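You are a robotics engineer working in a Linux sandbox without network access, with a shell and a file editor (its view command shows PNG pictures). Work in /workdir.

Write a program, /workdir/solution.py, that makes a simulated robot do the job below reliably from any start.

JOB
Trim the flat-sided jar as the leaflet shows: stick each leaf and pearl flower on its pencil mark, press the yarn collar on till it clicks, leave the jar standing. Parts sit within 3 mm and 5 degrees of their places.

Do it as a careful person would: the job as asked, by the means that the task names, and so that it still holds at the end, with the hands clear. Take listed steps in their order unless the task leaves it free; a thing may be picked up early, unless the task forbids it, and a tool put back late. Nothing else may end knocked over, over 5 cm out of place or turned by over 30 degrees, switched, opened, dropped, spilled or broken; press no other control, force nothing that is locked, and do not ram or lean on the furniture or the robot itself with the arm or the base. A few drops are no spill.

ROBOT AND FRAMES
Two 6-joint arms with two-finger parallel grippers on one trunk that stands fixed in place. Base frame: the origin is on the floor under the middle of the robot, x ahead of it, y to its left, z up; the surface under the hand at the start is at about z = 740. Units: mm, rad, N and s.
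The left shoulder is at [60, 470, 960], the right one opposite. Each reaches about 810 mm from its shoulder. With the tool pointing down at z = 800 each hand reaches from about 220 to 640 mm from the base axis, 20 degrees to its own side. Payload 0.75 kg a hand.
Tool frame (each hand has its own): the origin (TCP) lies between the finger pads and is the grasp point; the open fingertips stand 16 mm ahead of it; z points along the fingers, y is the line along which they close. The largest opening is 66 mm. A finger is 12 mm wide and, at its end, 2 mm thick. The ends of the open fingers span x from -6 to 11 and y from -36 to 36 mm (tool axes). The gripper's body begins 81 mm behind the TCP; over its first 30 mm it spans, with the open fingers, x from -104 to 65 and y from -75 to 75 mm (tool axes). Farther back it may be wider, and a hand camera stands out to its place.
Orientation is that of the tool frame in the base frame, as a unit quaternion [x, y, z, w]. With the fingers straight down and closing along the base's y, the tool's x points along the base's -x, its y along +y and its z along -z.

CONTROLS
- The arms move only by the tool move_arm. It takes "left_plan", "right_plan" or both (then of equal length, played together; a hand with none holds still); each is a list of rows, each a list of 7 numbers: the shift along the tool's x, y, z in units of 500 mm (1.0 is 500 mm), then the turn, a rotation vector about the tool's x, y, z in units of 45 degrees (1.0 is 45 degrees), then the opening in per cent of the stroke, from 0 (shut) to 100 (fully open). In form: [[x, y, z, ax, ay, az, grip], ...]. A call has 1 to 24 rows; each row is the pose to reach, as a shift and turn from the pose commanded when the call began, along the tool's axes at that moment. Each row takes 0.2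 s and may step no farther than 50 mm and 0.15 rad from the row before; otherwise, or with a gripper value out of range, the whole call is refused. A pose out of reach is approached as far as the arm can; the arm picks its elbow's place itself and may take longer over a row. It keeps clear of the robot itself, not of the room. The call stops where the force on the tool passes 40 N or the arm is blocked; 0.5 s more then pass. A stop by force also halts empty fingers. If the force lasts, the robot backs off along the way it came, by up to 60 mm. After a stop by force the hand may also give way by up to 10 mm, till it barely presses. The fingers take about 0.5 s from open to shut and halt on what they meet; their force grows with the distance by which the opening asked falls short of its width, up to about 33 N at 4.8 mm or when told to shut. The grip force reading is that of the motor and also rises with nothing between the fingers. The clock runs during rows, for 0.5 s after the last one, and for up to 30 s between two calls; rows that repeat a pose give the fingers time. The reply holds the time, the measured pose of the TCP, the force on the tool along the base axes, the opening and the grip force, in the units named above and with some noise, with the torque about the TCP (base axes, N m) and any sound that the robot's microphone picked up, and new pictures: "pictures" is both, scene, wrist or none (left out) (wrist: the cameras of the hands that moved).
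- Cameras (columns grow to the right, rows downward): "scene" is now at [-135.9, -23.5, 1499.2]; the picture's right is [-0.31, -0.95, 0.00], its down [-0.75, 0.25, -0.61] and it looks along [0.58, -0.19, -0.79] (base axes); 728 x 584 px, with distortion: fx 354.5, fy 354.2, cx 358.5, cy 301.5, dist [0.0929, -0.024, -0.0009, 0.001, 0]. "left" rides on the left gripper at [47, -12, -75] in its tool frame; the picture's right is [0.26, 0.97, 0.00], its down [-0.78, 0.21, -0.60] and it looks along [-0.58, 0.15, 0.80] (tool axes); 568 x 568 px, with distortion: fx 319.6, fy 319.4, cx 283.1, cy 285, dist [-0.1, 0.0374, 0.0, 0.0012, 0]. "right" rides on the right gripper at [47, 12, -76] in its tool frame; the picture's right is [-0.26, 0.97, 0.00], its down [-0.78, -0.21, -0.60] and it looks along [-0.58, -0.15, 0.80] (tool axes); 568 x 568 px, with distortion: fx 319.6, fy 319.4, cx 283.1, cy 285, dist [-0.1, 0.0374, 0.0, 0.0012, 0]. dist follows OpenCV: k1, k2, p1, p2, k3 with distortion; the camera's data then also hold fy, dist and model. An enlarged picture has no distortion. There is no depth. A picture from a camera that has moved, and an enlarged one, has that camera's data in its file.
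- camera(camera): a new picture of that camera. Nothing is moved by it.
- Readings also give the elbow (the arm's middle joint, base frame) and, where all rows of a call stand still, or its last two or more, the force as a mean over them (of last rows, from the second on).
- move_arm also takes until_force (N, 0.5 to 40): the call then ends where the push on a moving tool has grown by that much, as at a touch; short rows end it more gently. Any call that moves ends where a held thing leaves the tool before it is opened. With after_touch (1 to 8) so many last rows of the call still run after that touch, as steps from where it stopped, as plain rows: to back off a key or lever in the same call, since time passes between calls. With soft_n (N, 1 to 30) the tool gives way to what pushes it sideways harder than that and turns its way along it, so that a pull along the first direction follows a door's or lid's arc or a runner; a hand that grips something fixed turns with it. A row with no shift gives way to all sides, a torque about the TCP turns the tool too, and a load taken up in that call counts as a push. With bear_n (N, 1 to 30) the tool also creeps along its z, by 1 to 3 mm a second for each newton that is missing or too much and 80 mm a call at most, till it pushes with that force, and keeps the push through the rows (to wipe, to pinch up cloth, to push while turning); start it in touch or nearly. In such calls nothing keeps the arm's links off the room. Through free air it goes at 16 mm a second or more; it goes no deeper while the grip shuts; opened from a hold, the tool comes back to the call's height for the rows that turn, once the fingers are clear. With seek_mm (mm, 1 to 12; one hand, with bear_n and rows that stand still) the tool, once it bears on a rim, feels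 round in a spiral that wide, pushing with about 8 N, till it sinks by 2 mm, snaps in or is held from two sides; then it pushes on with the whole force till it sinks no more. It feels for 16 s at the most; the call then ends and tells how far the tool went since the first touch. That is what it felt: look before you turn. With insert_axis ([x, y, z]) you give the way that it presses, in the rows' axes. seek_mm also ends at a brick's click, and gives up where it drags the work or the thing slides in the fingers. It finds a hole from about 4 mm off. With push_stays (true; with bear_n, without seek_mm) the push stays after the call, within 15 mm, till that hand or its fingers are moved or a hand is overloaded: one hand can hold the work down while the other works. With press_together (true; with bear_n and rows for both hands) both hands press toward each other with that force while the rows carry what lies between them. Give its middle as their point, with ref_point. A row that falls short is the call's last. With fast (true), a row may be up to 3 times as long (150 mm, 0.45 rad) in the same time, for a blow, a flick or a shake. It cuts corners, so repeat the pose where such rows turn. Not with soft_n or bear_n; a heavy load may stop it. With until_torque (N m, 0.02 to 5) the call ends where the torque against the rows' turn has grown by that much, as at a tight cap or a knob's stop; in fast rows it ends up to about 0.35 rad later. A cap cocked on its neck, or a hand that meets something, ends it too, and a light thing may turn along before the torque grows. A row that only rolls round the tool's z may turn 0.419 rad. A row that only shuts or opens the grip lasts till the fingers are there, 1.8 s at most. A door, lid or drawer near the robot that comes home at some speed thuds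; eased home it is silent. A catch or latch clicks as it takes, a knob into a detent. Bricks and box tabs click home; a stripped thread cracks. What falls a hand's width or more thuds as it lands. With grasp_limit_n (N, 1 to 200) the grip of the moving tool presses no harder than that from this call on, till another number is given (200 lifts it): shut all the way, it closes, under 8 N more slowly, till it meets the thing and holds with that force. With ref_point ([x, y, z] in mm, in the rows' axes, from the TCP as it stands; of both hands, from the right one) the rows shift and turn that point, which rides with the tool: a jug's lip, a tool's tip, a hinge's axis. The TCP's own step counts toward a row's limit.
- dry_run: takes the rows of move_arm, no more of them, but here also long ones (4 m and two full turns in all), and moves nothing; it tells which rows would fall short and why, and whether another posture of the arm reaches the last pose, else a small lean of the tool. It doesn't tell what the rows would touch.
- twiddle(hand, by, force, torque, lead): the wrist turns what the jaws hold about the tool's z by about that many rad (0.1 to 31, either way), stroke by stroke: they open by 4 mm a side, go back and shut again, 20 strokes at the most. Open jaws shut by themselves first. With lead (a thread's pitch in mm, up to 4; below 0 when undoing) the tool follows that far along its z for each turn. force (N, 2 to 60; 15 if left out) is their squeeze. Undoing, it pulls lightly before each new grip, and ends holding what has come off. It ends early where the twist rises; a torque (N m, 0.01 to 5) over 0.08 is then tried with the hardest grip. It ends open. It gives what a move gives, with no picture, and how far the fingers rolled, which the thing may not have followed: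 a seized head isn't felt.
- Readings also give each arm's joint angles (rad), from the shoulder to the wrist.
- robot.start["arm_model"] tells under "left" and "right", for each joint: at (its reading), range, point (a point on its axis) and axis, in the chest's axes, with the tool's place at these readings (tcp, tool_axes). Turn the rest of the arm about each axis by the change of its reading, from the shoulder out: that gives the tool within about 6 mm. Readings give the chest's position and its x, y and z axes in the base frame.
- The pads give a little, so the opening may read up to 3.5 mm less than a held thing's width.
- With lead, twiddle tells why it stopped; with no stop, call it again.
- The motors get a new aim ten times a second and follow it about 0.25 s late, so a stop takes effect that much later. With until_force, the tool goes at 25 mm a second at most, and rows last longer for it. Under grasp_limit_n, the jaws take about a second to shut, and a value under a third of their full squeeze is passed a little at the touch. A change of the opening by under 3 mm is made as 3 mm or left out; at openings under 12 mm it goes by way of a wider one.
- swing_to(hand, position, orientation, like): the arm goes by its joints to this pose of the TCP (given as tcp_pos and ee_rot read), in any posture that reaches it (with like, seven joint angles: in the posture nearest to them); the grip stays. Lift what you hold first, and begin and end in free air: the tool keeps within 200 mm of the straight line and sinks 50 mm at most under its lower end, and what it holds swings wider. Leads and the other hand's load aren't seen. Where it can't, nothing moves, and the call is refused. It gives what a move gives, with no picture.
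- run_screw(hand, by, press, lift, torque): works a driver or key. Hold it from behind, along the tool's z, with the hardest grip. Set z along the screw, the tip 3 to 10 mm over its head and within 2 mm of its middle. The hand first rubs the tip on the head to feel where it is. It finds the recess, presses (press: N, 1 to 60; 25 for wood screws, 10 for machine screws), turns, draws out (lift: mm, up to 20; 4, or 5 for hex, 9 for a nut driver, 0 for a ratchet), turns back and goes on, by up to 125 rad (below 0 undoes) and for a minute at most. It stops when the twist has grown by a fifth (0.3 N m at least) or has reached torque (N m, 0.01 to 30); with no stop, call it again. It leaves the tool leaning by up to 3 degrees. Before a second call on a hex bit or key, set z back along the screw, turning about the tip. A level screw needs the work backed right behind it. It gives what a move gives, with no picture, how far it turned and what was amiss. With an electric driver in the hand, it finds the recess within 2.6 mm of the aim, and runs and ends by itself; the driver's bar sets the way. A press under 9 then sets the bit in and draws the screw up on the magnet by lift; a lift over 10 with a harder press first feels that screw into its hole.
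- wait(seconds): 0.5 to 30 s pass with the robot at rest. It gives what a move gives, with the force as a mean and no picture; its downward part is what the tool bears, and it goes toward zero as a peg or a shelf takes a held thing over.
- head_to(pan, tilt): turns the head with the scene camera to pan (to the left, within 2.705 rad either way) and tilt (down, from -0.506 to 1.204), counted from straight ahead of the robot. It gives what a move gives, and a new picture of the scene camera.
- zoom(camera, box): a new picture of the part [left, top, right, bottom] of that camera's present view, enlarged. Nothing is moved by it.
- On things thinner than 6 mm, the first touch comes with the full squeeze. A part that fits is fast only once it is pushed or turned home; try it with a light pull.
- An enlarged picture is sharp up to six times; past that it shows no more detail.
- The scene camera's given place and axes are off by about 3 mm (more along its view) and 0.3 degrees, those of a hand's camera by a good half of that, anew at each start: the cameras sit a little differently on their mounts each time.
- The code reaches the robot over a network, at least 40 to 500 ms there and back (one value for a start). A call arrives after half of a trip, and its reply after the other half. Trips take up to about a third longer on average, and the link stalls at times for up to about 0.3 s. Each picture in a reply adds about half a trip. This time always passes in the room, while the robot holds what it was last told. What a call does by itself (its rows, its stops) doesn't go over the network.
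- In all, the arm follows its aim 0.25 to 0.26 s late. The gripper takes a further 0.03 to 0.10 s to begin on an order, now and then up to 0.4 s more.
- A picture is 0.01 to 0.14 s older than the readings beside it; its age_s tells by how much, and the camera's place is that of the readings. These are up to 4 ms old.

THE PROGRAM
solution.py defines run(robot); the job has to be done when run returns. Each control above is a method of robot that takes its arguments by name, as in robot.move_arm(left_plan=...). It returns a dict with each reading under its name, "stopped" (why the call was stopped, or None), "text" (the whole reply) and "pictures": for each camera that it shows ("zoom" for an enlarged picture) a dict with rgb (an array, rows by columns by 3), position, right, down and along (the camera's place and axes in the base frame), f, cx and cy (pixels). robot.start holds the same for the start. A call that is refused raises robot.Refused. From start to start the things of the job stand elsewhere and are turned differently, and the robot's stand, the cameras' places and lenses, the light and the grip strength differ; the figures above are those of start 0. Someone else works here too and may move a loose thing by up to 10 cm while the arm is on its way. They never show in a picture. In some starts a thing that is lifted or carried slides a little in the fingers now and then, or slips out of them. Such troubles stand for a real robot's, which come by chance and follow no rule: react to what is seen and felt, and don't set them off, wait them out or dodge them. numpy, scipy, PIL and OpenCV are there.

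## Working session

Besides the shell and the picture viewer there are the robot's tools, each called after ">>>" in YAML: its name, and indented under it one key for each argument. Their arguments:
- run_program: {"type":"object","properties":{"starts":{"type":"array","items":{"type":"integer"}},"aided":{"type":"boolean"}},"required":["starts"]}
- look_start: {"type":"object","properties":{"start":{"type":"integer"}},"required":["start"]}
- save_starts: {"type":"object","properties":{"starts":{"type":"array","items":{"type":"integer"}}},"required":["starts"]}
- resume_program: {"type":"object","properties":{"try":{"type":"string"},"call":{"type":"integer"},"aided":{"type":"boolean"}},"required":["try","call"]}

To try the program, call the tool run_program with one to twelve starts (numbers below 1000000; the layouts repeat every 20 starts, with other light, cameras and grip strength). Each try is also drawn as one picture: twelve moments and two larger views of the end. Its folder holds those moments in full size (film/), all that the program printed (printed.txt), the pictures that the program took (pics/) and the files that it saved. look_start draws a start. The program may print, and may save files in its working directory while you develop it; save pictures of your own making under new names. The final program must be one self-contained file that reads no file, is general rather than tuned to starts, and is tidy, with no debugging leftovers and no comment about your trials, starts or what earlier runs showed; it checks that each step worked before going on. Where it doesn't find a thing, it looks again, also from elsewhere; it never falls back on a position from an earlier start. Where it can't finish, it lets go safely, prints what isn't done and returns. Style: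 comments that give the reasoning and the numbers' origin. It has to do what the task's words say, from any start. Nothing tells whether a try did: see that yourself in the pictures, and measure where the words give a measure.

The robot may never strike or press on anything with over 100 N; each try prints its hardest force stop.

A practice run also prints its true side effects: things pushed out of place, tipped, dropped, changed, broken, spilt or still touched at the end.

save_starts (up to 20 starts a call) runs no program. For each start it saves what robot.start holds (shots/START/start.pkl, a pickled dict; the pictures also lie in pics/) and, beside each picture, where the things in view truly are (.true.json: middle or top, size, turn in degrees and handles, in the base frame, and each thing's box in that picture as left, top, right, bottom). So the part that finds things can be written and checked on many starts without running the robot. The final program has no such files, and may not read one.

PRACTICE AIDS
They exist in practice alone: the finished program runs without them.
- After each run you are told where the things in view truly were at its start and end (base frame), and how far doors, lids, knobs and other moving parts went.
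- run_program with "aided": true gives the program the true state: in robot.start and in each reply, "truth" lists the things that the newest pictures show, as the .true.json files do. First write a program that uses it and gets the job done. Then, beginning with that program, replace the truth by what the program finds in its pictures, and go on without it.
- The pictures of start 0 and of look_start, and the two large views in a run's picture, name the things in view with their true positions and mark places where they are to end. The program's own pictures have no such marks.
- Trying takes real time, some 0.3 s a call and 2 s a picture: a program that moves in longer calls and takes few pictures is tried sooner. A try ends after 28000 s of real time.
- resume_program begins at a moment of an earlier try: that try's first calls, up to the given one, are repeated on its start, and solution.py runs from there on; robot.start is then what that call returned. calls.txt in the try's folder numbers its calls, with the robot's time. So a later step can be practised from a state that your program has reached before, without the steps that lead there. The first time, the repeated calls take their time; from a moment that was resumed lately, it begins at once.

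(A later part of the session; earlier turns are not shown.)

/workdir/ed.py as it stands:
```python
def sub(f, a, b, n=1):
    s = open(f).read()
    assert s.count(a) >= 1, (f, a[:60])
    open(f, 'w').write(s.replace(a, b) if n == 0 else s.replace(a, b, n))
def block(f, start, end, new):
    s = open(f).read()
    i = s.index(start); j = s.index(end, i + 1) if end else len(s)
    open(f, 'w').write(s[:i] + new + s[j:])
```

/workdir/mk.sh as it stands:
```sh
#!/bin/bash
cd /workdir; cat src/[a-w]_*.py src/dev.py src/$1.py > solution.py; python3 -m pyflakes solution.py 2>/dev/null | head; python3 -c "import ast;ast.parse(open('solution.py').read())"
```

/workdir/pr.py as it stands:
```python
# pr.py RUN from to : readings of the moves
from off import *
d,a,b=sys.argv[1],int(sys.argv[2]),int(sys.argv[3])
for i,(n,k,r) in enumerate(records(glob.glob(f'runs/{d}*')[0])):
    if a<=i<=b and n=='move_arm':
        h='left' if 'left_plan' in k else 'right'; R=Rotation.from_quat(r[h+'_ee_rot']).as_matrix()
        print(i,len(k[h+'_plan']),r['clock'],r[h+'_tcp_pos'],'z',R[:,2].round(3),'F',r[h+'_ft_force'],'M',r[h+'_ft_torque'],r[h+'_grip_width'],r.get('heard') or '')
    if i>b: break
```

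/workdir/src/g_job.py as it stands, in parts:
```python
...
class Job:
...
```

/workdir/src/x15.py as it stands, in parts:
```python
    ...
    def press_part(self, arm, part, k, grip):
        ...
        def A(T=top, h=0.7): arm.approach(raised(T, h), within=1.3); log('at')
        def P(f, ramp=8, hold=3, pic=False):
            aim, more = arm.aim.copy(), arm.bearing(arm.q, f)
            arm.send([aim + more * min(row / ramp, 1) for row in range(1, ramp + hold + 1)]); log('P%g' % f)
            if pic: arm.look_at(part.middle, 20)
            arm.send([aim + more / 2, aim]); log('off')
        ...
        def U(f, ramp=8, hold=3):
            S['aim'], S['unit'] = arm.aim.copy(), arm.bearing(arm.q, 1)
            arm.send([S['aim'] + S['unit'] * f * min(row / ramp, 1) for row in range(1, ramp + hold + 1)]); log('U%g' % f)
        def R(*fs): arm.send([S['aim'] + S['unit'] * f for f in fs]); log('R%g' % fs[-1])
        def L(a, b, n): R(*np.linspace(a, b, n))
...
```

```bash
cd /workdir; sed -n 330,640p src/g_job.py; cat src/dev.py
```

```text
                        return
                plan = choose_regrip(arm, owner, table, part)
                if plan:
                    T, spot, opening = plan
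                    dbg(' REGRIP', self.robot.n, arm.name, 'lean %.0f to %.0f' % tuple(np.degrees(np.arcsin([T[2, 0], spot[2, 0]]))), spot[:3, 3], round(opening), 'room', table.finger_room(T, part, opening))
                    self.distrust_neighbours(part)
                    table.failed_grips.append(T)
                    arm.jaws(opening)
                    self.take_part(arm, part, self.hover_over(arm, part, T), opening)
                    self.put_down(arm, spot)
                    break
            else:
                raise Trouble('no hand can get at a part')
        raise Trouble('a part will not lie face up')

    def grip_for(self, arm, part, place):
        found = choose_grip(arm, self.table, part, part.T, place, WIDTHS[part.shape] + 14)
        if found is None:
            raise Trouble(f'the {arm.name} arm cannot reach a part or its place')
        return found[1:]

    # ---- leaves and flowers

    def look_round(self, arm, part):
        """A slanted look, which with the one from above gives the part's height. Glitter may glare from one side."""
        for side in (0, 45, -45):
            V = arm.view(part.T[:3, 3], 175, 30, side)
            if arm.posture(V) is not None:
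                self.alone(arm).travel(V, self.over)
                if arm.see(part, others=self.others(part)):
                    return self.note_post(part)
        raise Trouble('a part is not where it was')

    def note_post(self, part):
        """The hand's camera tells better than the head's where the post under a part is."""
        for _, T in self.table.posts:
            if norm(gap(T, part.T)[:2]) < 14 and abs(gap(T, part.T)[2]) < 6 and abs(part.T[2, 2]) > 0.999:
                T[:2, 3] = part.T[:2, 3]

    def look_with(self, arm, points):
        """A picture of the held part and the points. It tells anew how the part sits in the fingers."""
        self.check_grip(arm)
        part, held = arm.held
        picture = arm.look_at(np.vstack([apply(arm.tool @ held, part.shape.cloud), points]), 6)
        if part.shape is not FLOWER:
            slack = 0.05 if part.shape is COLLAR else 0.003
            fit = recognise(picture, part.shape, arm.tool @ held, np.array([1, 1, 0.4, slack, slack, 0.06]), 6)
            slid = gap(arm.tool @ held, fit.T) if fit else np.zeros(6)
            dbg('  in hand', self.robot.n, fit and (slid * [1, 1, 1, 57, 57, 57], round(fit.share, 2)))
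            if norm(slid[:3]) > 2.6 or (part.shape is LEAF and abs(slid[5]) > 0.085):
                arm.held = (part, inv(arm.tool) @ fit.T)
        picture.hide(apply(arm.tool @ arm.held[1], part.shape.cloud * 1.15))
        return picture

    def set_part(self, arm, k, grip, aside):
        """Carries the held part to mark k, lets it go there and hovers over it."""
        jar, part = self.jar, arm.held[0]
        for _ in range(2):
            before = jar.T
            arm.travel(hovering(jar.T @ MARKS[k] @ grip), OVER_PARTS)
            if arm.see(jar, self.look_with(arm, apply(jar.T @ MARKS[k], ring(34, 0)))) is None:
                raise Trouble('the jar is not where it was')
            if norm(gap(before, jar.T)[:3]) < 8:
                break
        held = arm.held[1]
        T = jar.T @ MARKS[k] @ grip
        lies = T @ held
        miss = gap(lies, jar.T @ MARKS[k] @ shift(*aside, 0))
        T = shift(*miss[:2], 0.4 + max(miss[2], -0.5)) @ about(T, lies[:3, 3], turn([0, 0, miss[5]]))
        arm.approach(T, within=0.9)
        self.check_grip(arm)
        dbg('  set', self.robot.n, arm.force)
        arm.jaws(WIDTHS[part.shape] + 4.5)
        arm.held = None
        part.put(jar.T @ MARKS[k], (3, 3, 0.3, 0.15))
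        self.rise(arm, T)

    def rise(self, arm, T):
        arm.follow(arm.solve([raised(T, 4), raised(T, 12), raised(T, 28), hovering(T)], arm.q))

    def check_part(self, arm, part, k):
        """Where the part lies in the frame of mark k, from one picture of both it and the jar."""
        jar = self.jar
        jar.put(pose(jar.T[:3, :3], [*jar.T[:2, 3], TABLE + 50]), (3, 3, 0.3, 0.03))
        picture = arm.look_at(apply(jar.T @ MARKS[k], ring(42, 0)), 0)
        if arm.see(part, picture, self.others(part)) is None:
            raise Trouble('a part is not where it was put')
        picture.hide(apply(part.T, part.shape.cloud * 1.2))
        if arm.see(jar, picture) is None:
            raise Trouble('the jar is not where it was')
        off = inv(jar.T @ MARKS[k]) @ part.T
        dbg(' OFF', k, off[:3, 3], heading(off))
        return off

    def stick(self, k):
        shape, arm = PARTS[k], self.arms[PARTS[k] is FLOWER]
        self.lay_jar()
        jar, part = self.jar, self.loose(shape, self.jar.T @ MARKS[k])
        dbg('STICK', k, self.robot.n, arm.reply['clock'])
        self.watch_jar(arm, jar.T @ MARKS[k] @ top_grip(0), always=False)
        if self.troubles:
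            self.set_right(part, jar.T @ MARKS[k])
        else:
            self.look_round(arm, part)
        P, grip = self.grip_for(arm, part, jar.T @ MARKS[k])
        arm.travel(hovering(P @ grip), OVER_PARTS)
        rest, picture = part.rest, arm.look_at(part.middle, shape.radius + 12)
        if arm.see(part, picture, self.others(part)) is None or part.rest is not rest:
            self.table.failed_grips.append(P @ grip)
            raise Trouble('a part is not where it was')
        if shape is LEAF and self.pattern is None:
            self.pattern = glitter(picture, part.T)
        level = LEVELS[abs(LEVELS - part.T[2, 3]).argmin()]
        dbg('  level', part.T[2, 3])
        rest.prior[2, 3], rest.spread[2] = level + shape.middle[2], 0.4
        arm.locate(part)
        self.note_post(part)
        part.T = part.T @ pose(rot_z(shape.period * round(wrap(heading(P) - heading(part.T)) / shape.period)))
        off = inv(jar.T @ MARKS[k]) @ part.T
        if norm(off[:2, 3]) < 6:
            off = self.check_part(arm, part, k)
        for tries, (far, turned) in enumerate(GOOD_ENOUGH, 1):
            if norm(off[:2, 3]) < far and abs(wrap(heading(off), shape.period)) < turned:
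                break
            if tries == len(GOOD_ENOUGH):
                raise Trouble('a part will not lie on its mark')
            self.distrust_neighbours(part)
            fetched = part.T[2, 3] < TABLE + 40
            self.take_part(arm, part, part.T @ grip, WIDTHS[shape] + (14 if fetched else 4.5))
            self.set_part(arm, k, grip, -arm.habit * [fetched, 1])
            off = self.check_part(arm, part, k)
            arm.habit += 0.45 * np.clip(off[:2, 3], -2.5, 2.5) * [fetched, 1]
        self.press_part(arm, part, k, grip)

    def distrust_neighbours(self, part):
        """A finger that goes between two leaves can shear the stuck one off, so that one is to be pressed again."""
        self.doubted |= {k for k, T in self.jar.shape.stuck.items() if norm(gap(self.jar.T @ T, part.T)[:3]) < 22.5}

    def unstick(self, k):
        self.table.things.append(Thing(PARTS[k], self.jar.T @ self.jar.shape.stuck.pop(k), (3, 3, 0.3, 0.15)))

    def press_part(self, arm, part, k, grip):
        top = part.T @ shift(0, 0, part.shape.cloud[:, 2].max()) @ grip
        arm.jaws(0)
        presses = []
        for force in (7, 4.5):
            arm.approach(raised(top, 0.7), within=1.3)
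            presses.append(arm.push(force))
        dbg('  pressed', self.robot.n, [(pressed, gap(top, T)[:3]) for pressed, T in presses])
        self.rise(arm, top)
        off = self.check_part(arm, part, k)
        if not any(pressed > 5 and abs(gap(top, T)[2]) < 3.5 for pressed, T in presses):
            raise Trouble('a part was not pressed on')
        if norm(off[:2, 3]) > 2.9 or abs(wrap(heading(off), part.shape.period)) > 4.8:
            raise Trouble('a part slid from its mark when it was pressed')
        self.jar.shape.stuck[k] = MARKS[k] @ off
        self.table.things.remove(part)

    def check_trim(self):
        """With the jar standing, a part that did not stick has fallen off."""
        jar, missing = self.jar, set(self.jar.shape.stuck)
        for arm in self.arms[::-1]:
            for V in self.jar_views(arm)[:3]:
                self.alone(arm).travel(V, OVER_JAR)
                picture = arm.look_at(apply(jar.T, jar.shape.cloud), 20)
                fit = arm.see(jar, picture)
                if fit is None:
                    raise Trouble('the jar is not where it was')
                if not fit.face_shown:
                    continue
                fits = {k: Fit([picture], PARTS[k], jar.T @ jar.shape.stuck[k], [1, 1, 1, 0.02, 0.02, 0.02], (3, 2, 1, 0.7))
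                        for k in missing}
                dbg('  trim', self.robot.n, [(k, round(f.share, 2), round(f.pearls, 2)) for k, f in fits.items()])
                missing = {k for k in missing if not fits[k].good}
                if not missing:
                    return
        for k in missing:
            del jar.shape.stuck[k]
        raise Trouble('a part has come off the jar')

    # ---- the collar

    def bring_collar(self, arm, collar):
        """Slips the collar over the neck and presses it down while it is still held."""
        jar = self.jar
        P, grip = self.grip_for(arm, collar, jar.T @ SEAT)
        arm.jaws(66)
        collar.T = P
        self.take_part(arm, collar, self.hover_over(arm, collar, P @ grip), 66)
        for _ in range(3):
            arm.travel(hovering(jar.T @ SEAT @ grip, COLLAR), OVER_JAR + 10)
            if arm.see(jar, self.look_with(arm, apply(jar.T, jar.shape.cloud))) is None:
                raise Trouble('the jar is not where it was')
            T = jar.T @ SEAT @ grip
            T = shift(*gap(T @ arm.held[1], jar.T @ SEAT)[:3]) @ T
            arm.approach(raised(T, 20), within=1.0)
            self.check_grip(arm)
            arm.move(raised(T, 1), step=4)
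            dbg('  on neck', gap(T, arm.tool)[:3], arm.force, arm.heard)
            if gap(T, arm.tool)[2] < 8:
                break
            arm.move(raised(T, 30), step=8)
        else:
            raise Trouble('the collar will not go over the neck')
        self.push_till_click(arm, (12, 18, 24, 29))
        arm.jaws(66)
        arm.held = None
        arm.move(raised(T, 40), step=8)

    def push_till_click(self, arm, forces):
        for force in forces:
            if not self.collar_on:
                pressed, T = arm.push(force, ramp=2)
                dbg('  push', force, pressed, T[:3, 3], arm.heard)
                self.collar_on = 'snap' in arm.heard or 'click' in arm.heard

    def press_collar(self):
        self.stand_jar()
        arm, jar, table = self.left, self.jar, self.table
        dbg('COLLAR', self.robot.n, arm.reply['clock'])
        self.watch_jar(arm, jar.T @ neck_grip(0, 90))
        seat = jar.T @ SEAT
        if not any(thing.shape is COLLAR for thing in table.things) and not table.ruled_out(seat[:3, 3]):
            table.things.append(Thing(COLLAR, raised(seat, 5), (3, 3, 5, 0.1)))
        collar = self.loose(COLLAR, seat)
        self.set_right(collar, seat)
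        arm.heard = ''
        if norm(gap(collar.T, seat)[:3]) > 7:
            self.bring_collar(arm, collar)
        if not self.collar_on:
            collar.T = jar.T @ SEAT
            T = collar.T @ self.grip_for(arm, collar, collar.T)[1]
            arm.travel(raised(T, 40), OVER_JAR + 10)
            arm.jaws(45)
            arm.approach(raised(T, 14), within=1.5)
            self.push_till_click(arm, (20, 26, 31))
            arm.move(raised(T, 40), step=10)
        table.things.remove(collar)
        if not self.collar_on:
            raise Trouble('the collar did not click')

    # ---- the whole

    def let_go(self, arm):
        """Sets down what the hand may still hold, opens it and draws it back."""
        thing, held = arm.held or (None, None)
        if thing and thing.shape in WIDTHS and arm.opening > 2:
            arm.move(raised(arm.tool, max(0, self.over - arm.tool[2, 3])))
            spots = (choose_spot(arm, arm, self.table, thing, held, lean) for lean in (np.degrees(np.arcsin(arm.tool[2, 0])), 0))
            spot = next((spot for spot in spots if spot is not None), None)
            if spot is None:
                raise Trouble('there is no room to put a part down')
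            self.put_down(arm, spot)
        elif thing and arm.opening > 20:
            taken = thing.T @ inv(held)
            if norm(gap(taken, arm.tool)[:3]) > 8:
                arm.move(raised(arm.tool, 15))
                arm.move(raised(taken, arm.tool[2, 3] - taken[2, 3] if is_upright(arm.tool @ held) else 15))
                arm.move(taken, step=5)
            arm.jaws(60)
        arm.held = None
        if arm.grip == 0 and arm.opening > 1.5:
            arm.jaws(arm.opening + 10)
        if not arm.parked and arm.tool[2, 3] < self.over:
            T = backed(arm.tool)
            arm.move(T if arm.posture(T) is not None else raised(arm.tool, 30), step=12)

    def left_to_do(self):
        names = ['leaf'] * 3 + ['flower'] * 4
        return ([f'{name} {k + 1}' for k, name in enumerate(names) if self.jar is None or k not in self.jar.shape.stuck]
                + ['the collar'] * (not self.collar_on))

    def work(self):
        """Does the next step till none is left. After any trouble the hands are cleared and all is looked for anew."""
        troubles, fresh = self.troubles, False
        for _ in range(45):
            if not self.left_to_do() or troubles.count(self.left_to_do()) == 9:
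                break
            try:
                if not fresh:
                    for arm in self.arms:
                        self.let_go(arm)
                    self.survey(pan=(0, 0.15, -0.15)[len(troubles) % 3])
                    fresh = True
                if self.doubted and not any(thing.T[2, 3] > TABLE + 40 for thing in self.table.things):
                    self.unstick(self.doubted.pop())
                bare = [k for k in range(7) if k not in self.jar.shape.stuck]
                self.stick(bare[0]) if bare else self.press_collar()
                self.table.disproved.clear()
                self.table.failed_grips.clear()
            except (Trouble, self.robot.Refused) as trouble:
                print('Looking again:', trouble)
                dbg('TROUBLE', self.robot.n, trouble)
                troubles.append(self.left_to_do())
                fresh = False
        for arm in self.arms:
            for clear in (lambda: self.let_go(arm), arm.park):
                try:
                    clear()
                except (Trouble, self.robot.Refused) as trouble:
                    print('While clearing the hands:', trouble)
        print('Not done: ' + ', '.join(self.left_to_do()) if self.left_to_do() else 'The jar is trimmed.')
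        dbg('END', self.robot.n, self.left.reply['clock'], np.degrees(self.left.offsets), np.degrees(self.right.offsets))


import builtins, pickle
np.set_printoptions(precision=2, suppress=True, linewidth=200)
_f = open('dbg.txt', 'w')
def dbg(*a, **k): builtins.print(*a, **k, file=_f, flush=True)
def truth(r, name): return [t for t in r['truth'] if name in t['name']]
def show(a, t=''):
    T = a.tool; r = a.reply
    dbg(t, r['clock'], T[:3, 3], np.degrees(rotvec(T[:3, :3] @ DOWN.T)), 'F', a.force, 'M', r[a.name+'_ft_torque'], 'g', a.opening, r[a.name + '_grip_force'], 'c-q', np.round((a.aim - a.q) * 1000, 1), r['stopped'] or '', [l for l in r['text'].split('\n') if 'ound' in l or 'click' in l])
def szoom(robot, P, w=50):
    s = Picture(robot.start['pictures']['scene']) if 'scene' in robot.start['pictures'] else SCENE
    m = s.project(np.array(P, float))
    return robot.zoom(camera='scene', box=[int(m[0] - w), int(m[1] - w * .8), int(m[0] + w), int(m[1] + w * .8)])
class Rec:
    """records every reply; replays the first n of an earlier record"""
    def __init__(s, robot, replay=None, n=0):
        s.robot = robot; s.Refused = getattr(robot, 'Refused', RuntimeError); s.old = []
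        s.out = open('rec.pkl', 'wb'); s.n = 0
        if replay:
            f = open(replay + '/rec.pkl', 'rb')
            try:
                while len(s.old) <= n: s.old.append(pickle.load(f))
            except EOFError: pass
            first = s.old.pop(0); s.start = unpack(first[2]); pickle.dump(first, s.out)
        else:
            s.start = robot.start; pickle.dump(('start', {}, pack(s.start)), s.out)
    def __getattr__(s, name):
        def call(**k):
            s.n += 1
            if s.old:
                item = s.old.pop(0)
                if item[0] != name: raise RuntimeError(f'replay diverged at {s.n}: {item[0]} vs {name}')
                pickle.dump(item, s.out); s.out.flush()
                if item[2] is None: raise s.Refused('replayed')
                return unpack(item[2])
            try: r = getattr(s.robot, name)(**k)
            except s.Refused as e:
                dbg('REFUSED', name, e); pickle.dump((name, k, None), s.out); raise
            pickle.dump((name, k, pack(r)), s.out); s.out.flush()
            return r
        return call
def pack(r):
    r = dict(r); r['pictures'] = {c: dict(p, rgb=cv2.imencode('.png', np.asarray(p['rgb']))[1]) for c, p in (r.get('pictures') or {}).items()}; return r
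def unpack(r):
    r = dict(r); r['pictures'] = {c: dict(p, rgb=cv2.imdecode(p['rgb'], 1)) for c, p in r['pictures'].items()}; return r
def records(path):
    f = open(path + '/rec.pkl', 'rb')
    try:
        while True: yield pickle.load(f)
    except EOFError: pass
```

```bash
cd /workdir; cat > exp.txt <<'E'
042_start106
78
A(); U(7); R(3.5, 0)
E
./mk.sh x15; sed -n 70,82p runs/042_start106/calls.txt | cut -c1-200; python3 pr.py 042_start106 74 82
```

```text
70 118.5 s move_arm
71 120.7 s move_arm
72 121.9 s move_arm
73 123.3 s move_arm
74 123.4 s zoom
75 124.9 s move_arm
76 137.3 s move_arm
77 139.6 s move_arm
78 142.4 s move_arm
79 143.4 s move_arm
80 144.8 s move_arm
81 145.1 s zoom
82 149.4 s move_arm
75 2 124.9 [354.5, -1.7, 849.0] z [-0.    0.03 -1.  ] F [-4.2, 5.8, 0.4] M [-0.14, -0.02, 0.01] 0.0 
76 8 137.3 [346.5, 3.2, 812.4] z [ 0.    0.02 -1.  ] F [1.3, -0.1, 1.4] M [0.07, -0.01, -0.03] 0.0 
77 8 139.6 [346.2, 4.1, 815.1] z [ 0.    0.01 -1.  ] F [-0.3, -0.7, 2.1] M [0.15, 0.03, -0.04] 0.0 
78 11 142.4 [345.8, 5.0, 811.6] z [-0.    0.02 -1.  ] F [-2.1, 2.9, 11.1] M [-0.07, -0.08, 0.01] 0.0 
79 2 143.4 [345.8, 5.0, 811.7] z [-0.01  0.02 -1.  ] F [-3.3, 6.4, 3.4] M [-0.09, -0.03, 0.0] 0.0 
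80 4 144.8 [356.6, 0.7, 853.8] z [ 0.    0.02 -1.  ] F [-5.0, 5.9, -0.7] M [-0.11, -0.03, -0.03] 0.0 
82 17 149.4 [294.7, 473.6, 1001.6] z [-0.01  0.01 -1.  ] F [3.1, -0.2, 0.2] M [-0.01, -0.1, 0.0] 0.0 
```

>>> resume_program:
  try: "042_start106"
  call: 78

```text
start 106: the program ran to its end; ended at 185 s after 19 calls; force stops 0; side effects: none; picture: runs/047_start106/film.png
truly, at the start (base frame, mm): flat-sided jar middle [455.0, 50.0, 804.0], turned -90.0 degrees; glitter leaf middle [341.0, 308.0, 772.0], turned -77.0 degrees; glitter leaf middle [405.0, 322.0, 772.0], turned -77.0 degrees; glitter leaf middle [468.0, 336.0, 772.0], turned -77.0 degrees; large pearl flower middle [389.0, -188.0, 773.0], turned -88.0 degrees; large pearl flower middle [464.0, -185.0, 773.0], turned -54.0 degrees; large pearl flower middle [466.0, -260.0, 773.0], turned -37.0 degrees; yarn collar middle [444.0, 439.0, 766.0], turned -30.0 degrees; flower board middle [436.0, -231.0, 755.0], turned -88.0 degrees; leaf board middle [397.0, 356.0, 755.0], turned -77.0 degrees
truly, at the end (base frame, mm): flat-sided jar middle [419.0, -79.0, 804.0], turned 34.0 degrees; glitter leaf middle [410.0, -118.0, 745.0], turned 36.0 degrees; glitter leaf middle [405.0, 322.0, 772.0], turned -77.0 degrees; glitter leaf middle [469.0, 336.0, 772.0], turned -77.0 degrees; large pearl flower middle [464.0, -185.0, 773.0], turned -54.0 degrees; yarn collar middle [444.0, 439.0, 766.0], turned -30.0 degrees; flower board middle [436.0, -231.0, 755.0], turned -88.0 degrees; leaf board middle [398.0, 356.0, 755.0], turned -77.0 degrees; jar leaflet middle [676.0, -47.0, 873.0], turned -91.0 degrees
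A(); U(7); R(3.5, 0)
at [-0.3 -0.7  2.1] [-0.2 -0.1  1.9]
U7 [-2.1  2.9 11.1] [-0.6  0.7 -1.6]
R0 [-2.9  4.7  4.4] [-0.6  0.5 -1.8]
[-1.13 -1.55  0.39]
FELL {0} a part has come off the jar
```

```bash
cd /workdir; cat > exp.txt <<'E'
042_start106
78
A(); U(7); L(7,-1,12); L(-1,-5,12); L(-5,-9,12); L(-9,-13,12)
A(); U(7); R(7,7,7,7,7,7,7,7,7,7,7,7,7,7,7); R(3.5,0)
A(); U(7); L(7,16,8); R(16,16,16,16); R(8,0)
E
```

```text
(no output)
```

>>> resume_program:
  try: "042_start106"
  call: 78

```text
start 106: the program ran to its end; ended at 193 s after 20 calls; force stops 0; side effects: none; picture: runs/048_start106/film.png
truly, at the start (base frame, mm): flat-sided jar middle [455.0, 50.0, 804.0], turned -90.0 degrees; glitter leaf middle [341.0, 308.0, 772.0], turned -77.0 degrees; glitter leaf middle [405.0, 322.0, 772.0], turned -77.0 degrees; glitter leaf middle [468.0, 336.0, 772.0], turned -77.0 degrees; large pearl flower middle [389.0, -188.0, 773.0], turned -88.0 degrees; large pearl flower middle [464.0, -185.0, 773.0], turned -54.0 degrees; large pearl flower middle [466.0, -260.0, 773.0], turned -37.0 degrees; yarn collar middle [444.0, 439.0, 766.0], turned -30.0 degrees; flower board middle [436.0, -231.0, 755.0], turned -88.0 degrees; leaf board middle [397.0, 356.0, 755.0], turned -77.0 degrees
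truly, at the end (base frame, mm): flat-sided jar middle [419.0, -79.0, 804.0], turned 34.0 degrees; glitter leaf middle [420.0, -111.0, 819.0], turned 34.0 degrees; glitter leaf middle [405.0, 322.0, 772.0], turned -77.0 degrees; glitter leaf middle [469.0, 336.0, 772.0], turned -77.0 degrees; large pearl flower middle [389.0, -188.0, 773.0], turned -88.0 degrees; yarn collar middle [444.0, 439.0, 766.0], turned -30.0 degrees; flower board middle [436.0, -231.0, 755.0], turned -88.0 degrees; jar leaflet middle [676.0, -47.0, 873.0], turned -91.0 degrees; leaf board middle [398.0, 356.0, 755.0], turned -77.0 degrees
A(); U(7); L(7,-1,12); L(-1,-5,12); L(-5,-9,12); L(-9,-13,12)
at [-0.3 -0.7  2.1] [-0.2 -0.1  1.9]
U7 [-2.1  2.9 11.1] [-0.6  0.7 -1.6]
R-1 [0.5 0.  5.5] [-0.6  0.5 -1.8]
R-5 [-1.   1.7 -1.5] [-0.  -0.1 -1.6]
R-9 [-1.8  2.9 -0.9] [ 1.  -1.9  0.7]
R-13 [ 4.5 -6.8 -1.4] [ 2.3 -2.7  1.6]
[-1.28 -1.45  0.55]
ALL STUCK
```

>>> resume_program:
  try: "042_start106"
  call: 78

```text
start 106: the program ran to its end; ended at 188 s after 18 calls; force stops 0; side effects: none; picture: runs/049_start106/film.png
truly, at the start (base frame, mm): flat-sided jar middle [455.0, 50.0, 804.0], turned -90.0 degrees; glitter leaf middle [341.0, 308.0, 772.0], turned -77.0 degrees; glitter leaf middle [405.0, 322.0, 772.0], turned -77.0 degrees; glitter leaf middle [468.0, 336.0, 772.0], turned -77.0 degrees; large pearl flower middle [389.0, -188.0, 773.0], turned -88.0 degrees; large pearl flower middle [464.0, -185.0, 773.0], turned -54.0 degrees; large pearl flower middle [466.0, -260.0, 773.0], turned -37.0 degrees; yarn collar middle [444.0, 439.0, 766.0], turned -30.0 degrees; flower board middle [436.0, -231.0, 755.0], turned -88.0 degrees; leaf board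 middle [397.0, 356.0, 755.0], turned -77.0 degrees
truly, at the end (base frame, mm): flat-sided jar middle [408.0, -68.0, 808.0], turned 36.0 degrees; glitter leaf middle [406.0, -114.0, 745.0], turned 2.0 degrees; glitter leaf middle [405.0, 322.0, 772.0], turned -77.0 degrees; glitter leaf middle [469.0, 336.0, 772.0], turned -77.0 degrees; large pearl flower middle [389.0, -188.0, 773.0], turned -88.0 degrees; yarn collar middle [444.0, 439.0, 766.0], turned -30.0 degrees; flower board middle [436.0, -231.0, 755.0], turned -88.0 degrees; jar leaflet middle [676.0, -47.0, 873.0], turned -91.0 degrees; leaf board middle [398.0, 356.0, 755.0], turned -77.0 degrees
A(); U(7); R(7,7,7,7,7,7,7,7,7,7,7,7,7,7,7); R(3.5,0)
at [-0.3 -0.7  2.1] [-0.2 -0.1  1.9]
U7 [-2.1  2.9 11.1] [-0.6  0.7 -1.6]
R7 [-1.   1.5 10.6] [-0.5  0.5 -1.8]
R0 [-4.1  6.2  1.7] [-0.6  0.4 -1.8]
[-1.12 -1.56  0.44]
FELL set() the jar is not where it was
```

>>> resume_program:
  try: "042_start106"
  call: 78

```text
start 106: the program ran to its end; ended at 188 s after 19 calls; force stops 0; side effects: none; picture: runs/050_start106/film.png
truly, at the start (base frame, mm): flat-sided jar middle [455.0, 50.0, 804.0], turned -90.0 degrees; glitter leaf middle [341.0, 308.0, 772.0], turned -77.0 degrees; glitter leaf middle [405.0, 322.0, 772.0], turned -77.0 degrees; glitter leaf middle [468.0, 336.0, 772.0], turned -77.0 degrees; large pearl flower middle [389.0, -188.0, 773.0], turned -88.0 degrees; large pearl flower middle [464.0, -185.0, 773.0], turned -54.0 degrees; large pearl flower middle [466.0, -260.0, 773.0], turned -37.0 degrees; yarn collar middle [444.0, 439.0, 766.0], turned -30.0 degrees; flower board middle [436.0, -231.0, 755.0], turned -88.0 degrees; leaf board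 middle [397.0, 356.0, 755.0], turned -77.0 degrees
truly, at the end (base frame, mm): flat-sided jar middle [410.0, -63.0, 808.0], turned 27.0 degrees; glitter leaf middle [419.0, -99.0, 745.0], turned -132.0 degrees; glitter leaf middle [405.0, 322.0, 772.0], turned -77.0 degrees; glitter leaf middle [469.0, 336.0, 772.0], turned -77.0 degrees; large pearl flower middle [389.0, -188.0, 773.0], turned -88.0 degrees; yarn collar middle [444.0, 439.0, 766.0], turned -30.0 degrees; flower board middle [436.0, -231.0, 755.0], turned -88.0 degrees; jar leaflet middle [676.0, -47.0, 873.0], turned -91.0 degrees; leaf board middle [398.0, 356.0, 755.0], turned -77.0 degrees
A(); U(7); L(7,16,8); R(16,16,16,16); R(8,0)
at [-0.3 -0.7  2.1] [-0.2 -0.1  1.9]
U7 [-2.1  2.9 11.1] [-0.6  0.7 -1.6]
R16 [ 1.4 -1.8 21.9] [-0.7  0.7 -1.8]
R16 [ 1.4 -2.4 22. ] [-0.7  0.6 -1.8]
R0 [-4.2  5.5  2.5] [-0.6  0.4 -1.7]
[-1.13 -1.58  0.48]
FELL set() the jar is not where it was
```

```bash
cd /workdir; grep -n "STICK\|pressed\|TROUBLE\|TIP" runs/039_start106/dbg.txt | cut -c1-170; echo; grep -n "STICK\|pressed\|TROUBLE\|TIP" runs/039_start112/dbg.txt | cut -c1-170
```

```text
23:TIP 36 True right
29:STICK 0 48 9.7
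51:  pressed 82 [(np.float64(12.4), array([ 0.21, -0.53, -1.92])), (np.float64(8.5), array([ 0.72,  0.23, -1.75]))]
55:STICK 1 84 140.6
74:  pressed 109 [(np.float64(11.3), array([ 1.23,  0.76, -1.24])), (np.float64(9.9), array([ 0.24, -0.61, -1.19]))]
78:STICK 2 111 190.2
94:  pressed 133 [(np.float64(12.3), array([ 0.3 ,  0.78, -1.43])), (np.float64(11.2), array([-0.05,  0.02, -1.48]))]
98:STICK 3 135 78.4
116:  pressed 161 [(np.float64(13.4), array([ 0.49,  0.7 , -0.65])), (np.float64(7.1), array([ 0.84, -0.92, -0.39]))]
120:STICK 4 163 286.6
135:  pressed 184 [(np.float64(12.2), array([-0.29, -0.31, -0.45])), (np.float64(9.5), array([ 0.84,  0.13, -0.1 ]))]
139:STICK 5 186 327.5
169:  pressed 224 [(np.float64(13.3), array([ 1.33, -0.39, -0.52])), (np.float64(9.3), array([ 0.37, -1.07, -0.42]))]
173:STICK 6 226 398.7
188:  pressed 247 [(np.float64(12.1), array([ 0.75, -0.87, -0.72])), (np.float64(9.8), array([ 0.99, -0.39, -0.62]))]
192:TIP 249 False right
206:TROUBLE 272 a part has come off the jar
218:TIP 291 True right
223:STICK 0 301 484.6
328:  pressed 373 [(np.float64(11.9), array([ 0.14,  0.5 , -1.19])), (np.float64(12.9), array([ 1.38, -0.29, -0.93]))]
332:STICK 1 375 702.6
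366:  pressed 393 [(np.float64(11.5), array([-0.59,  0.48, -1.1 ])), (np.float64(7.9), array([-0.16, -0.28, -1.38]))]
370:TIP 395 False right
385:TROUBLE 421 a part has come off the jar
390:TIP 436 True right
400:STICK 0 448 800.0
442:TROUBLE 475 a part is not where it was
447:STICK 0 488 945.2
612:  pressed 574 [(np.float64(10.0), array([-0.12, -0.38, -0.82])), (np.float64(9.4), array([-0.13,  0.33, -0.55]))]
616:STICK 1 576 1169.4
651:  pressed 595 [(np.float64(10.2), array([ 0.42,  0.11, -1.02])), (np.float64(9.5), array([ 0.34, -0.08, -1.42]))]
655:TIP 597 False right

30:TIP 47 True right
36:STICK 0 58 10.3
71:  pressed 106 [(np.float64(11.2), array([ 1.91, -0.25,  0.06])), (np.float64(12.6), array([ 1.37,  0.76, -0.34]))]
75:STICK 1 108 187.0
103:  pressed 143 [(np.float64(10.6), array([ 1.28, -0.23, -0.69])), (np.float64(7.1), array([ 1.81,  0.58, -0.73]))]
107:STICK 0 145 255.2
117:  pressed 159 [(np.float64(11.5), array([ 1.3 ,  0.63, -0.79])), (np.float64(9.3), array([ 0.11, -0.04, -0.69]))]
121:STICK 2 161 282.9
140:  pressed 187 [(np.float64(12.7), array([ 1.35, -0.18, -0.81])), (np.float64(7.5), array([ 0.07,  0.16, -0.71]))]
144:STICK 3 189 101.9
159:  pressed 212 [(np.float64(11.6), array([ 0.66, -0.1 , -0.1 ])), (np.float64(7.1), array([ 0.61, -0.08, -0.25]))]
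163:STICK 4 214 388.4
178:  pressed 235 [(np.float64(11.9), array([ 0.32, -0.01, -0.54])), (np.float64(9.6), array([ 0.85, -0.79, -0.55]))]
182:STICK 5 237 429.1
205:  pressed 268 [(np.float64(12.1), array([ 1.24, -0.73, -0.65])), (np.float64(12.9), array([ 0.18,  0.12, -0.57]))]
209:STICK 6 270 485.8
225:  pressed 292 [(np.float64(12.6), array([-0.41, -0.89, -1.34])), (np.float64(8.6), array([ 0.86, -0.26, -1.28]))]
229:TIP 294 False right
241:TROUBLE 317 a part has come off the jar
252:TIP 344 True right
262:STICK 1 357 575.2
327:TROUBLE 396 the fingers did not close on the part alone
332:STICK 1 402 683.1
405:  pressed 449 [(np.float64(13.0), array([ 1.67,  0.21, -1.31])), (np.float64(8.6), array([ 0.46,  0.06, -1.34]))]
409:TIP 451 False right
485:TROUBLE 517 the jar is not where it was
```

```bash
cd /workdir; python3 - <<'E'
from ed import *
sub('src/x15.py', "    def press_part(self, arm, part, k, grip):\n", "    plain = Job.press_part\n    def press_part(self, arm, part, k, grip):\n        if self.robot.n + 14 < int(N): return plain(self, arm, part, k, grip)\n")
E
python3 pr.py 039_start106 75 83; python3 pr.py 039_start112 134 144
cat > exp.txt <<'E'
039_start106
81
A(); P(7); A(); U(4.5); L(4.5,-13,24)
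A(); P(7); A(); U(4.5); L(4.5,-13,12)
E
./mk.sh x15
```

```text
75 2 124.9 [354.5, -1.7, 849.0] z [-0.    0.03 -1.  ] F [-4.2, 5.8, 0.4] M [-0.14, -0.02, 0.01] 0.0 
76 8 127.2 [346.9, 3.4, 813.0] z [-0.    0.02 -1.  ] F [0.0, -1.1, 1.6] M [0.13, 0.04, 0.02] 0.0 
77 11 129.9 [346.6, 3.7, 811.3] z [-0.    0.02 -1.  ] F [0.5, -1.5, 12.4] M [0.08, 0.0, -0.01] 0.0 
78 2 131.0 [346.6, 3.7, 811.3] z [-0.    0.02 -1.  ] F [2.0, -2.4, 5.7] M [0.1, 0.11, 0.0] 0.0 
79 8 133.2 [348.7, 5.5, 812.8] z [-0.    0.02 -1.  ] F [0.6, -0.6, 2.0] M [0.12, 0.02, -0.06] 0.0 
80 8 135.4 [347.2, 3.8, 815.4] z [ 0.    0.01 -1.  ] F [1.0, -0.6, 3.3] M [0.11, 0.06, 0.0] 0.0 
81 11 138.2 [347.1, 4.5, 811.5] z [-0.01  0.02 -1.  ] F [2.5, -1.9, 8.5] M [0.09, 0.07, -0.02] 0.0 
82 2 139.2 [347.1, 4.4, 811.5] z [-0.    0.02 -1.  ] F [-1.6, 2.3, 3.7] M [-0.03, 0.04, -0.01] 0.0 
83 4 140.6 [357.7, 1.5, 853.7] z [ 0.    0.02 -1.  ] F [-3.7, 6.2, 0.2] M [-0.08, -0.01, -0.03] 0.0 
134 2 238.8 [378.0, -14.1, 802.7] z [ 0.05  0.04 -1.  ] F [-3.4, 4.3, 4.7] M [0.07, 0.02, -0.01] 15.8 
135 4 240.2 [386.6, -19.4, 843.4] z [ 0.04  0.04 -1.  ] F [-5.8, 8.3, -0.9] M [-0.11, -0.05, 0.02] 15.8 
137 2 241.8 [386.6, -18.9, 842.9] z [ 0.04  0.04 -1.  ] F [-4.8, 7.6, -0.1] M [-0.1, -0.12, -0.01] 0.0 
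138 8 244.1 [378.9, -14.0, 808.3] z [ 0.05  0.04 -1.  ] F [0.0, 0.2, 1.4] M [0.14, 0.03, 0.0] 0.0 
139 11 246.8 [378.9, -13.7, 806.9] z [ 0.04  0.04 -1.  ] F [-3.2, 5.2, 10.6] M [-0.09, -0.07, 0.0] 0.0 
140 2 247.8 [378.9, -13.9, 806.8] z [ 0.04  0.04 -1.  ] F [2.0, -3.0, 7.8] M [0.18, 0.13, 0.0] 0.0 
141 8 250.0 [379.6, -13.5, 809.2] z [ 0.05  0.04 -1.  ] F [0.3, -1.3, 1.5] M [0.1, 0.04, -0.03] 0.0 
142 11 252.8 [379.5, -12.9, 806.9] z [ 0.04  0.04 -1.  ] F [-2.7, 6.8, 7.1] M [-0.07, -0.09, 0.0] 0.0 
143 2 253.8 [379.5, -12.9, 806.8] z [ 0.04  0.04 -1.  ] F [0.8, 0.5, 8.8] M [0.08, 0.1, 0.0] 0.0 
144 4 255.2 [387.4, -17.7, 847.0] z [ 0.05  0.04 -1.  ] F [-4.6, 7.5, 0.0] M [-0.08, -0.07, 0.01] 0.0 
```

>>> resume_program:
  try: "039_start106"
  call: 81

```text
start 106: the program ran to its end; ended at 186 s after 19 calls; force stops 0; side effects: none; picture: runs/051_start106/film.png
truly, at the start (base frame, mm): flat-sided jar middle [455.0, 50.0, 804.0], turned -90.0 degrees; glitter leaf middle [341.0, 308.0, 772.0], turned -77.0 degrees; glitter leaf middle [405.0, 322.0, 772.0], turned -77.0 degrees; glitter leaf middle [468.0, 336.0, 772.0], turned -77.0 degrees; large pearl flower middle [389.0, -188.0, 773.0], turned -88.0 degrees; large pearl flower middle [464.0, -185.0, 773.0], turned -54.0 degrees; large pearl flower middle [466.0, -260.0, 773.0], turned -37.0 degrees; yarn collar middle [444.0, 439.0, 766.0], turned -30.0 degrees; flower board middle [436.0, -231.0, 755.0], turned -88.0 degrees; leaf board middle [397.0, 356.0, 755.0], turned -77.0 degrees
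truly, at the end (base frame, mm): flat-sided jar middle [419.0, -79.0, 804.0], turned 34.0 degrees; glitter leaf middle [426.0, -124.0, 742.0], turned 167.0 degrees; glitter leaf middle [405.0, 322.0, 772.0], turned -77.0 degrees; glitter leaf middle [469.0, 336.0, 772.0], turned -77.0 degrees; large pearl flower middle [464.0, -185.0, 773.0], turned -54.0 degrees; yarn collar middle [444.0, 439.0, 766.0], turned -30.0 degrees; flower board middle [436.0, -231.0, 755.0], turned -88.0 degrees; leaf board middle [398.0, 356.0, 755.0], turned -77.0 degrees; jar leaflet middle [676.0, -47.0, 873.0], turned -91.0 degrees
A(); P(7); A(); U(4.5); L(4.5,-13,24)
at [ 0.  -1.1  1.6] [ 0.5 -0.9 -0.3]
P7 [ 0.5 -1.5 12.4] [ 0.2 -0.5 -1.9]
off [ 2.  -2.4  5.7] [ 0.2 -0.5 -1.9]
at [ 1.  -0.6  3.3] [ 0.9 -0.5  2.2]
U4.5 [ 2.5 -1.9  8.5] [ 0.7  0.2 -1.8]
R-13 [ 2.2 -1.5 -2.2] [ 2.  -2.3  1.7]
[-1.12 -1.57  0.22]
FELL {0} a part has come off the jar
```

```bash
cd /workdir; for r in 039 041 042 043 044 045 046 047 048 049 050 051; do echo "== $r: $(head -1 runs/${r}_start106/printed.txt | cut -c1-80) :: $(tail -1 runs/${r}_start106/printed.txt | cut -c1-40)"; grep " OFF 0" runs/${r}_start106/dbg.txt | head -2 | cut -c1-70 | tr '\n' ' '; echo; done; for r in 041 043 044 045 046; do cat runs/${r}_start106/printed.txt; done; cat t_creep.py
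```

```text
== 039: Looking again: a part has come off the jar :: The jar is trimmed.
 OFF 0 [-0.94 -1.17  0.43] -0.35576742057345734  OFF 0 [-1.12 -1.56  0.43] -0.25670370710403634 
== 041: at [-0.2 -0.8  2.1] [-0.1 -0.3  1. ] :: ALL STUCK
 OFF 0 [-0.94 -1.17  0.43] -0.35576742057345734  OFF 0 [-1.11 -1.55  0.46] -0.3259820664350988 
== 042: A(); P(7) :: FELL {0} a part has come off the jar
 OFF 0 [-0.94 -1.17  0.43] -0.35576742057345734  OFF 0 [-1.12 -1.55  0.44] -0.3016602287574426 
== 043: A(h=0.3); P(7) :: ALL STUCK
 OFF 0 [-0.94 -1.17  0.43] -0.35576742057345734  OFF 0 [-1.16 -1.57  0.32] -0.19377526152193966 
== 044: A(h=1.1); P(7) :: ALL STUCK
 OFF 0 [-0.94 -1.17  0.43] -0.35576742057345734  OFF 0 [-1.13 -1.56  0.46] -0.2993853436528437 
== 045: A(h=0); P(9) :: ALL STUCK
 OFF 0 [-0.94 -1.17  0.43] -0.35576742057345734  OFF 0 [-1.12 -1.53  0.49] -0.30815611579639945 
== 046: A(); U(7); R(3.5, 0) :: ALL STUCK
 OFF 0 [-0.94 -1.17  0.43] -0.35576742057345734  OFF 0 [-1.14 -1.58  0.44] -0.3201054296483958 
== 047: A(); U(7); R(3.5, 0) :: FELL {0} a part has come off the jar
 OFF 0 [-0.94 -1.17  0.43] -0.35576742057345734  OFF 0 [-1.13 -1.55  0.39] -0.26619370974870804 
== 048: A(); U(7); L(7,-1,12); L(-1,-5,12); L(-5,-9,12); L(-9,-13,12) :: ALL STUCK
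 OFF 0 [-0.94 -1.17  0.43] -0.35576742057345734  OFF 0 [-1.28 -1.45  0.55] -0.3112282085189853 
== 049: A(); U(7); R(7,7,7,7,7,7,7,7,7,7,7,7,7,7,7); R(3.5,0) :: FELL set() the jar is not where it was
 OFF 0 [-0.94 -1.17  0.43] -0.35576742057345734  OFF 0 [-1.12 -1.56  0.44] -0.2910131060482637 
== 050: A(); U(7); L(7,16,8); R(16,16,16,16); R(8,0) :: FELL set() the jar is not where it was
 OFF 0 [-0.94 -1.17  0.43] -0.35576742057345734  OFF 0 [-1.13 -1.58  0.48] -0.3033441427289704 
== 051: A(); P(7); A(); U(4.5); L(4.5,-13,24) :: FELL {0} a part has come off the jar
 OFF 0 [-0.94 -1.17  0.43] -0.35576742057345734  OFF 0 [-1.12 -1.57  0.22] -0.218998414874572 
at [-0.2 -0.8  2.1] [-0.1 -0.3  1. ]
P7 [-3.   4.  11.6] [-0.8  0.7 -1.6]
off [-2.5  4.9  4.8] [-0.8  0.6 -1.6]
at [-1.  -0.4  0.9] [1.9 0.6 0.9]
P4.5 [ 1.7 -3.6 12.3] [ 1.7  0.6 -1.5]
off [-3.2  5.3  2.9] [ 1.5  0.7 -1.4]
[-1.11 -1.55  0.46]
ALL STUCK
A(h=0.3); P(7)
at [-1.6  1.5  1.7] [-0.3  0.3 -0.8]
P7 [-2.8  3.1 10.2] [-0.2  0.3 -1.6]
off [-4.   4.7  4.7] [-0.   0.3 -1.6]
[-1.16 -1.57  0.32]
ALL STUCK
A(h=1.1); P(7)
at [-0.2 -0.7  2.1] [0.3 0.4 1.6]
P7 [-3.1  4.6 11.9] [-0.2  1.3 -1.6]
off [-2.3  3.5  3.9] [-0.1  1.2 -1.5]
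[-1.13 -1.56  0.46]
ALL STUCK
A(h=0); P(9)
at [1.1 0.1 1.4] [ 0.4 -0.9 -1.2]
P9 [ 1.6 -3.4 14.9] [ 0.3 -0.7 -1.5]
off [0.1 0.3 4.8] [ 0.3 -0.6 -1.4]
[-1.12 -1.53  0.49]
ALL STUCK
A(); U(7); R(3.5, 0)
at [-0.3 -0.7  2.1] [-0.2 -0.1  1.9]
U7 [-3.4  5.7 10.8] [-0.6  0.8 -1.7]
R0 [-2.9  3.9  6.7] [-0.6  0.8 -1.7]
[-1.14 -1.58  0.44]
ALL STUCK
from off import *
d=sys.argv[1]
for c,p,sh in cases(d,'JAR'):
    J=c['found']
    if J is None or J[2,2]<.9 or c['n']>int(sys.argv[2]): continue
    out=[]
    for k in range(3):
        if k in sh.stuck:
            T=J@sh.stuck[k]
            if not p.shows(p.project(apply(T,LEAF.cloud))[None]).all(): out.append(' '*24); continue
            f=Fit([p],LEAF,T,[1,1,.01,1e-4,1e-4,.05]); o=inv(J@MARKS[k])@f.T
            out.append('%5.2f %5.2f %5.1f (%.2f)'%(*o[:2,3],wrap(heading(o),180),f.share))
    if out: print(c['n'],' | '.join(out))
```

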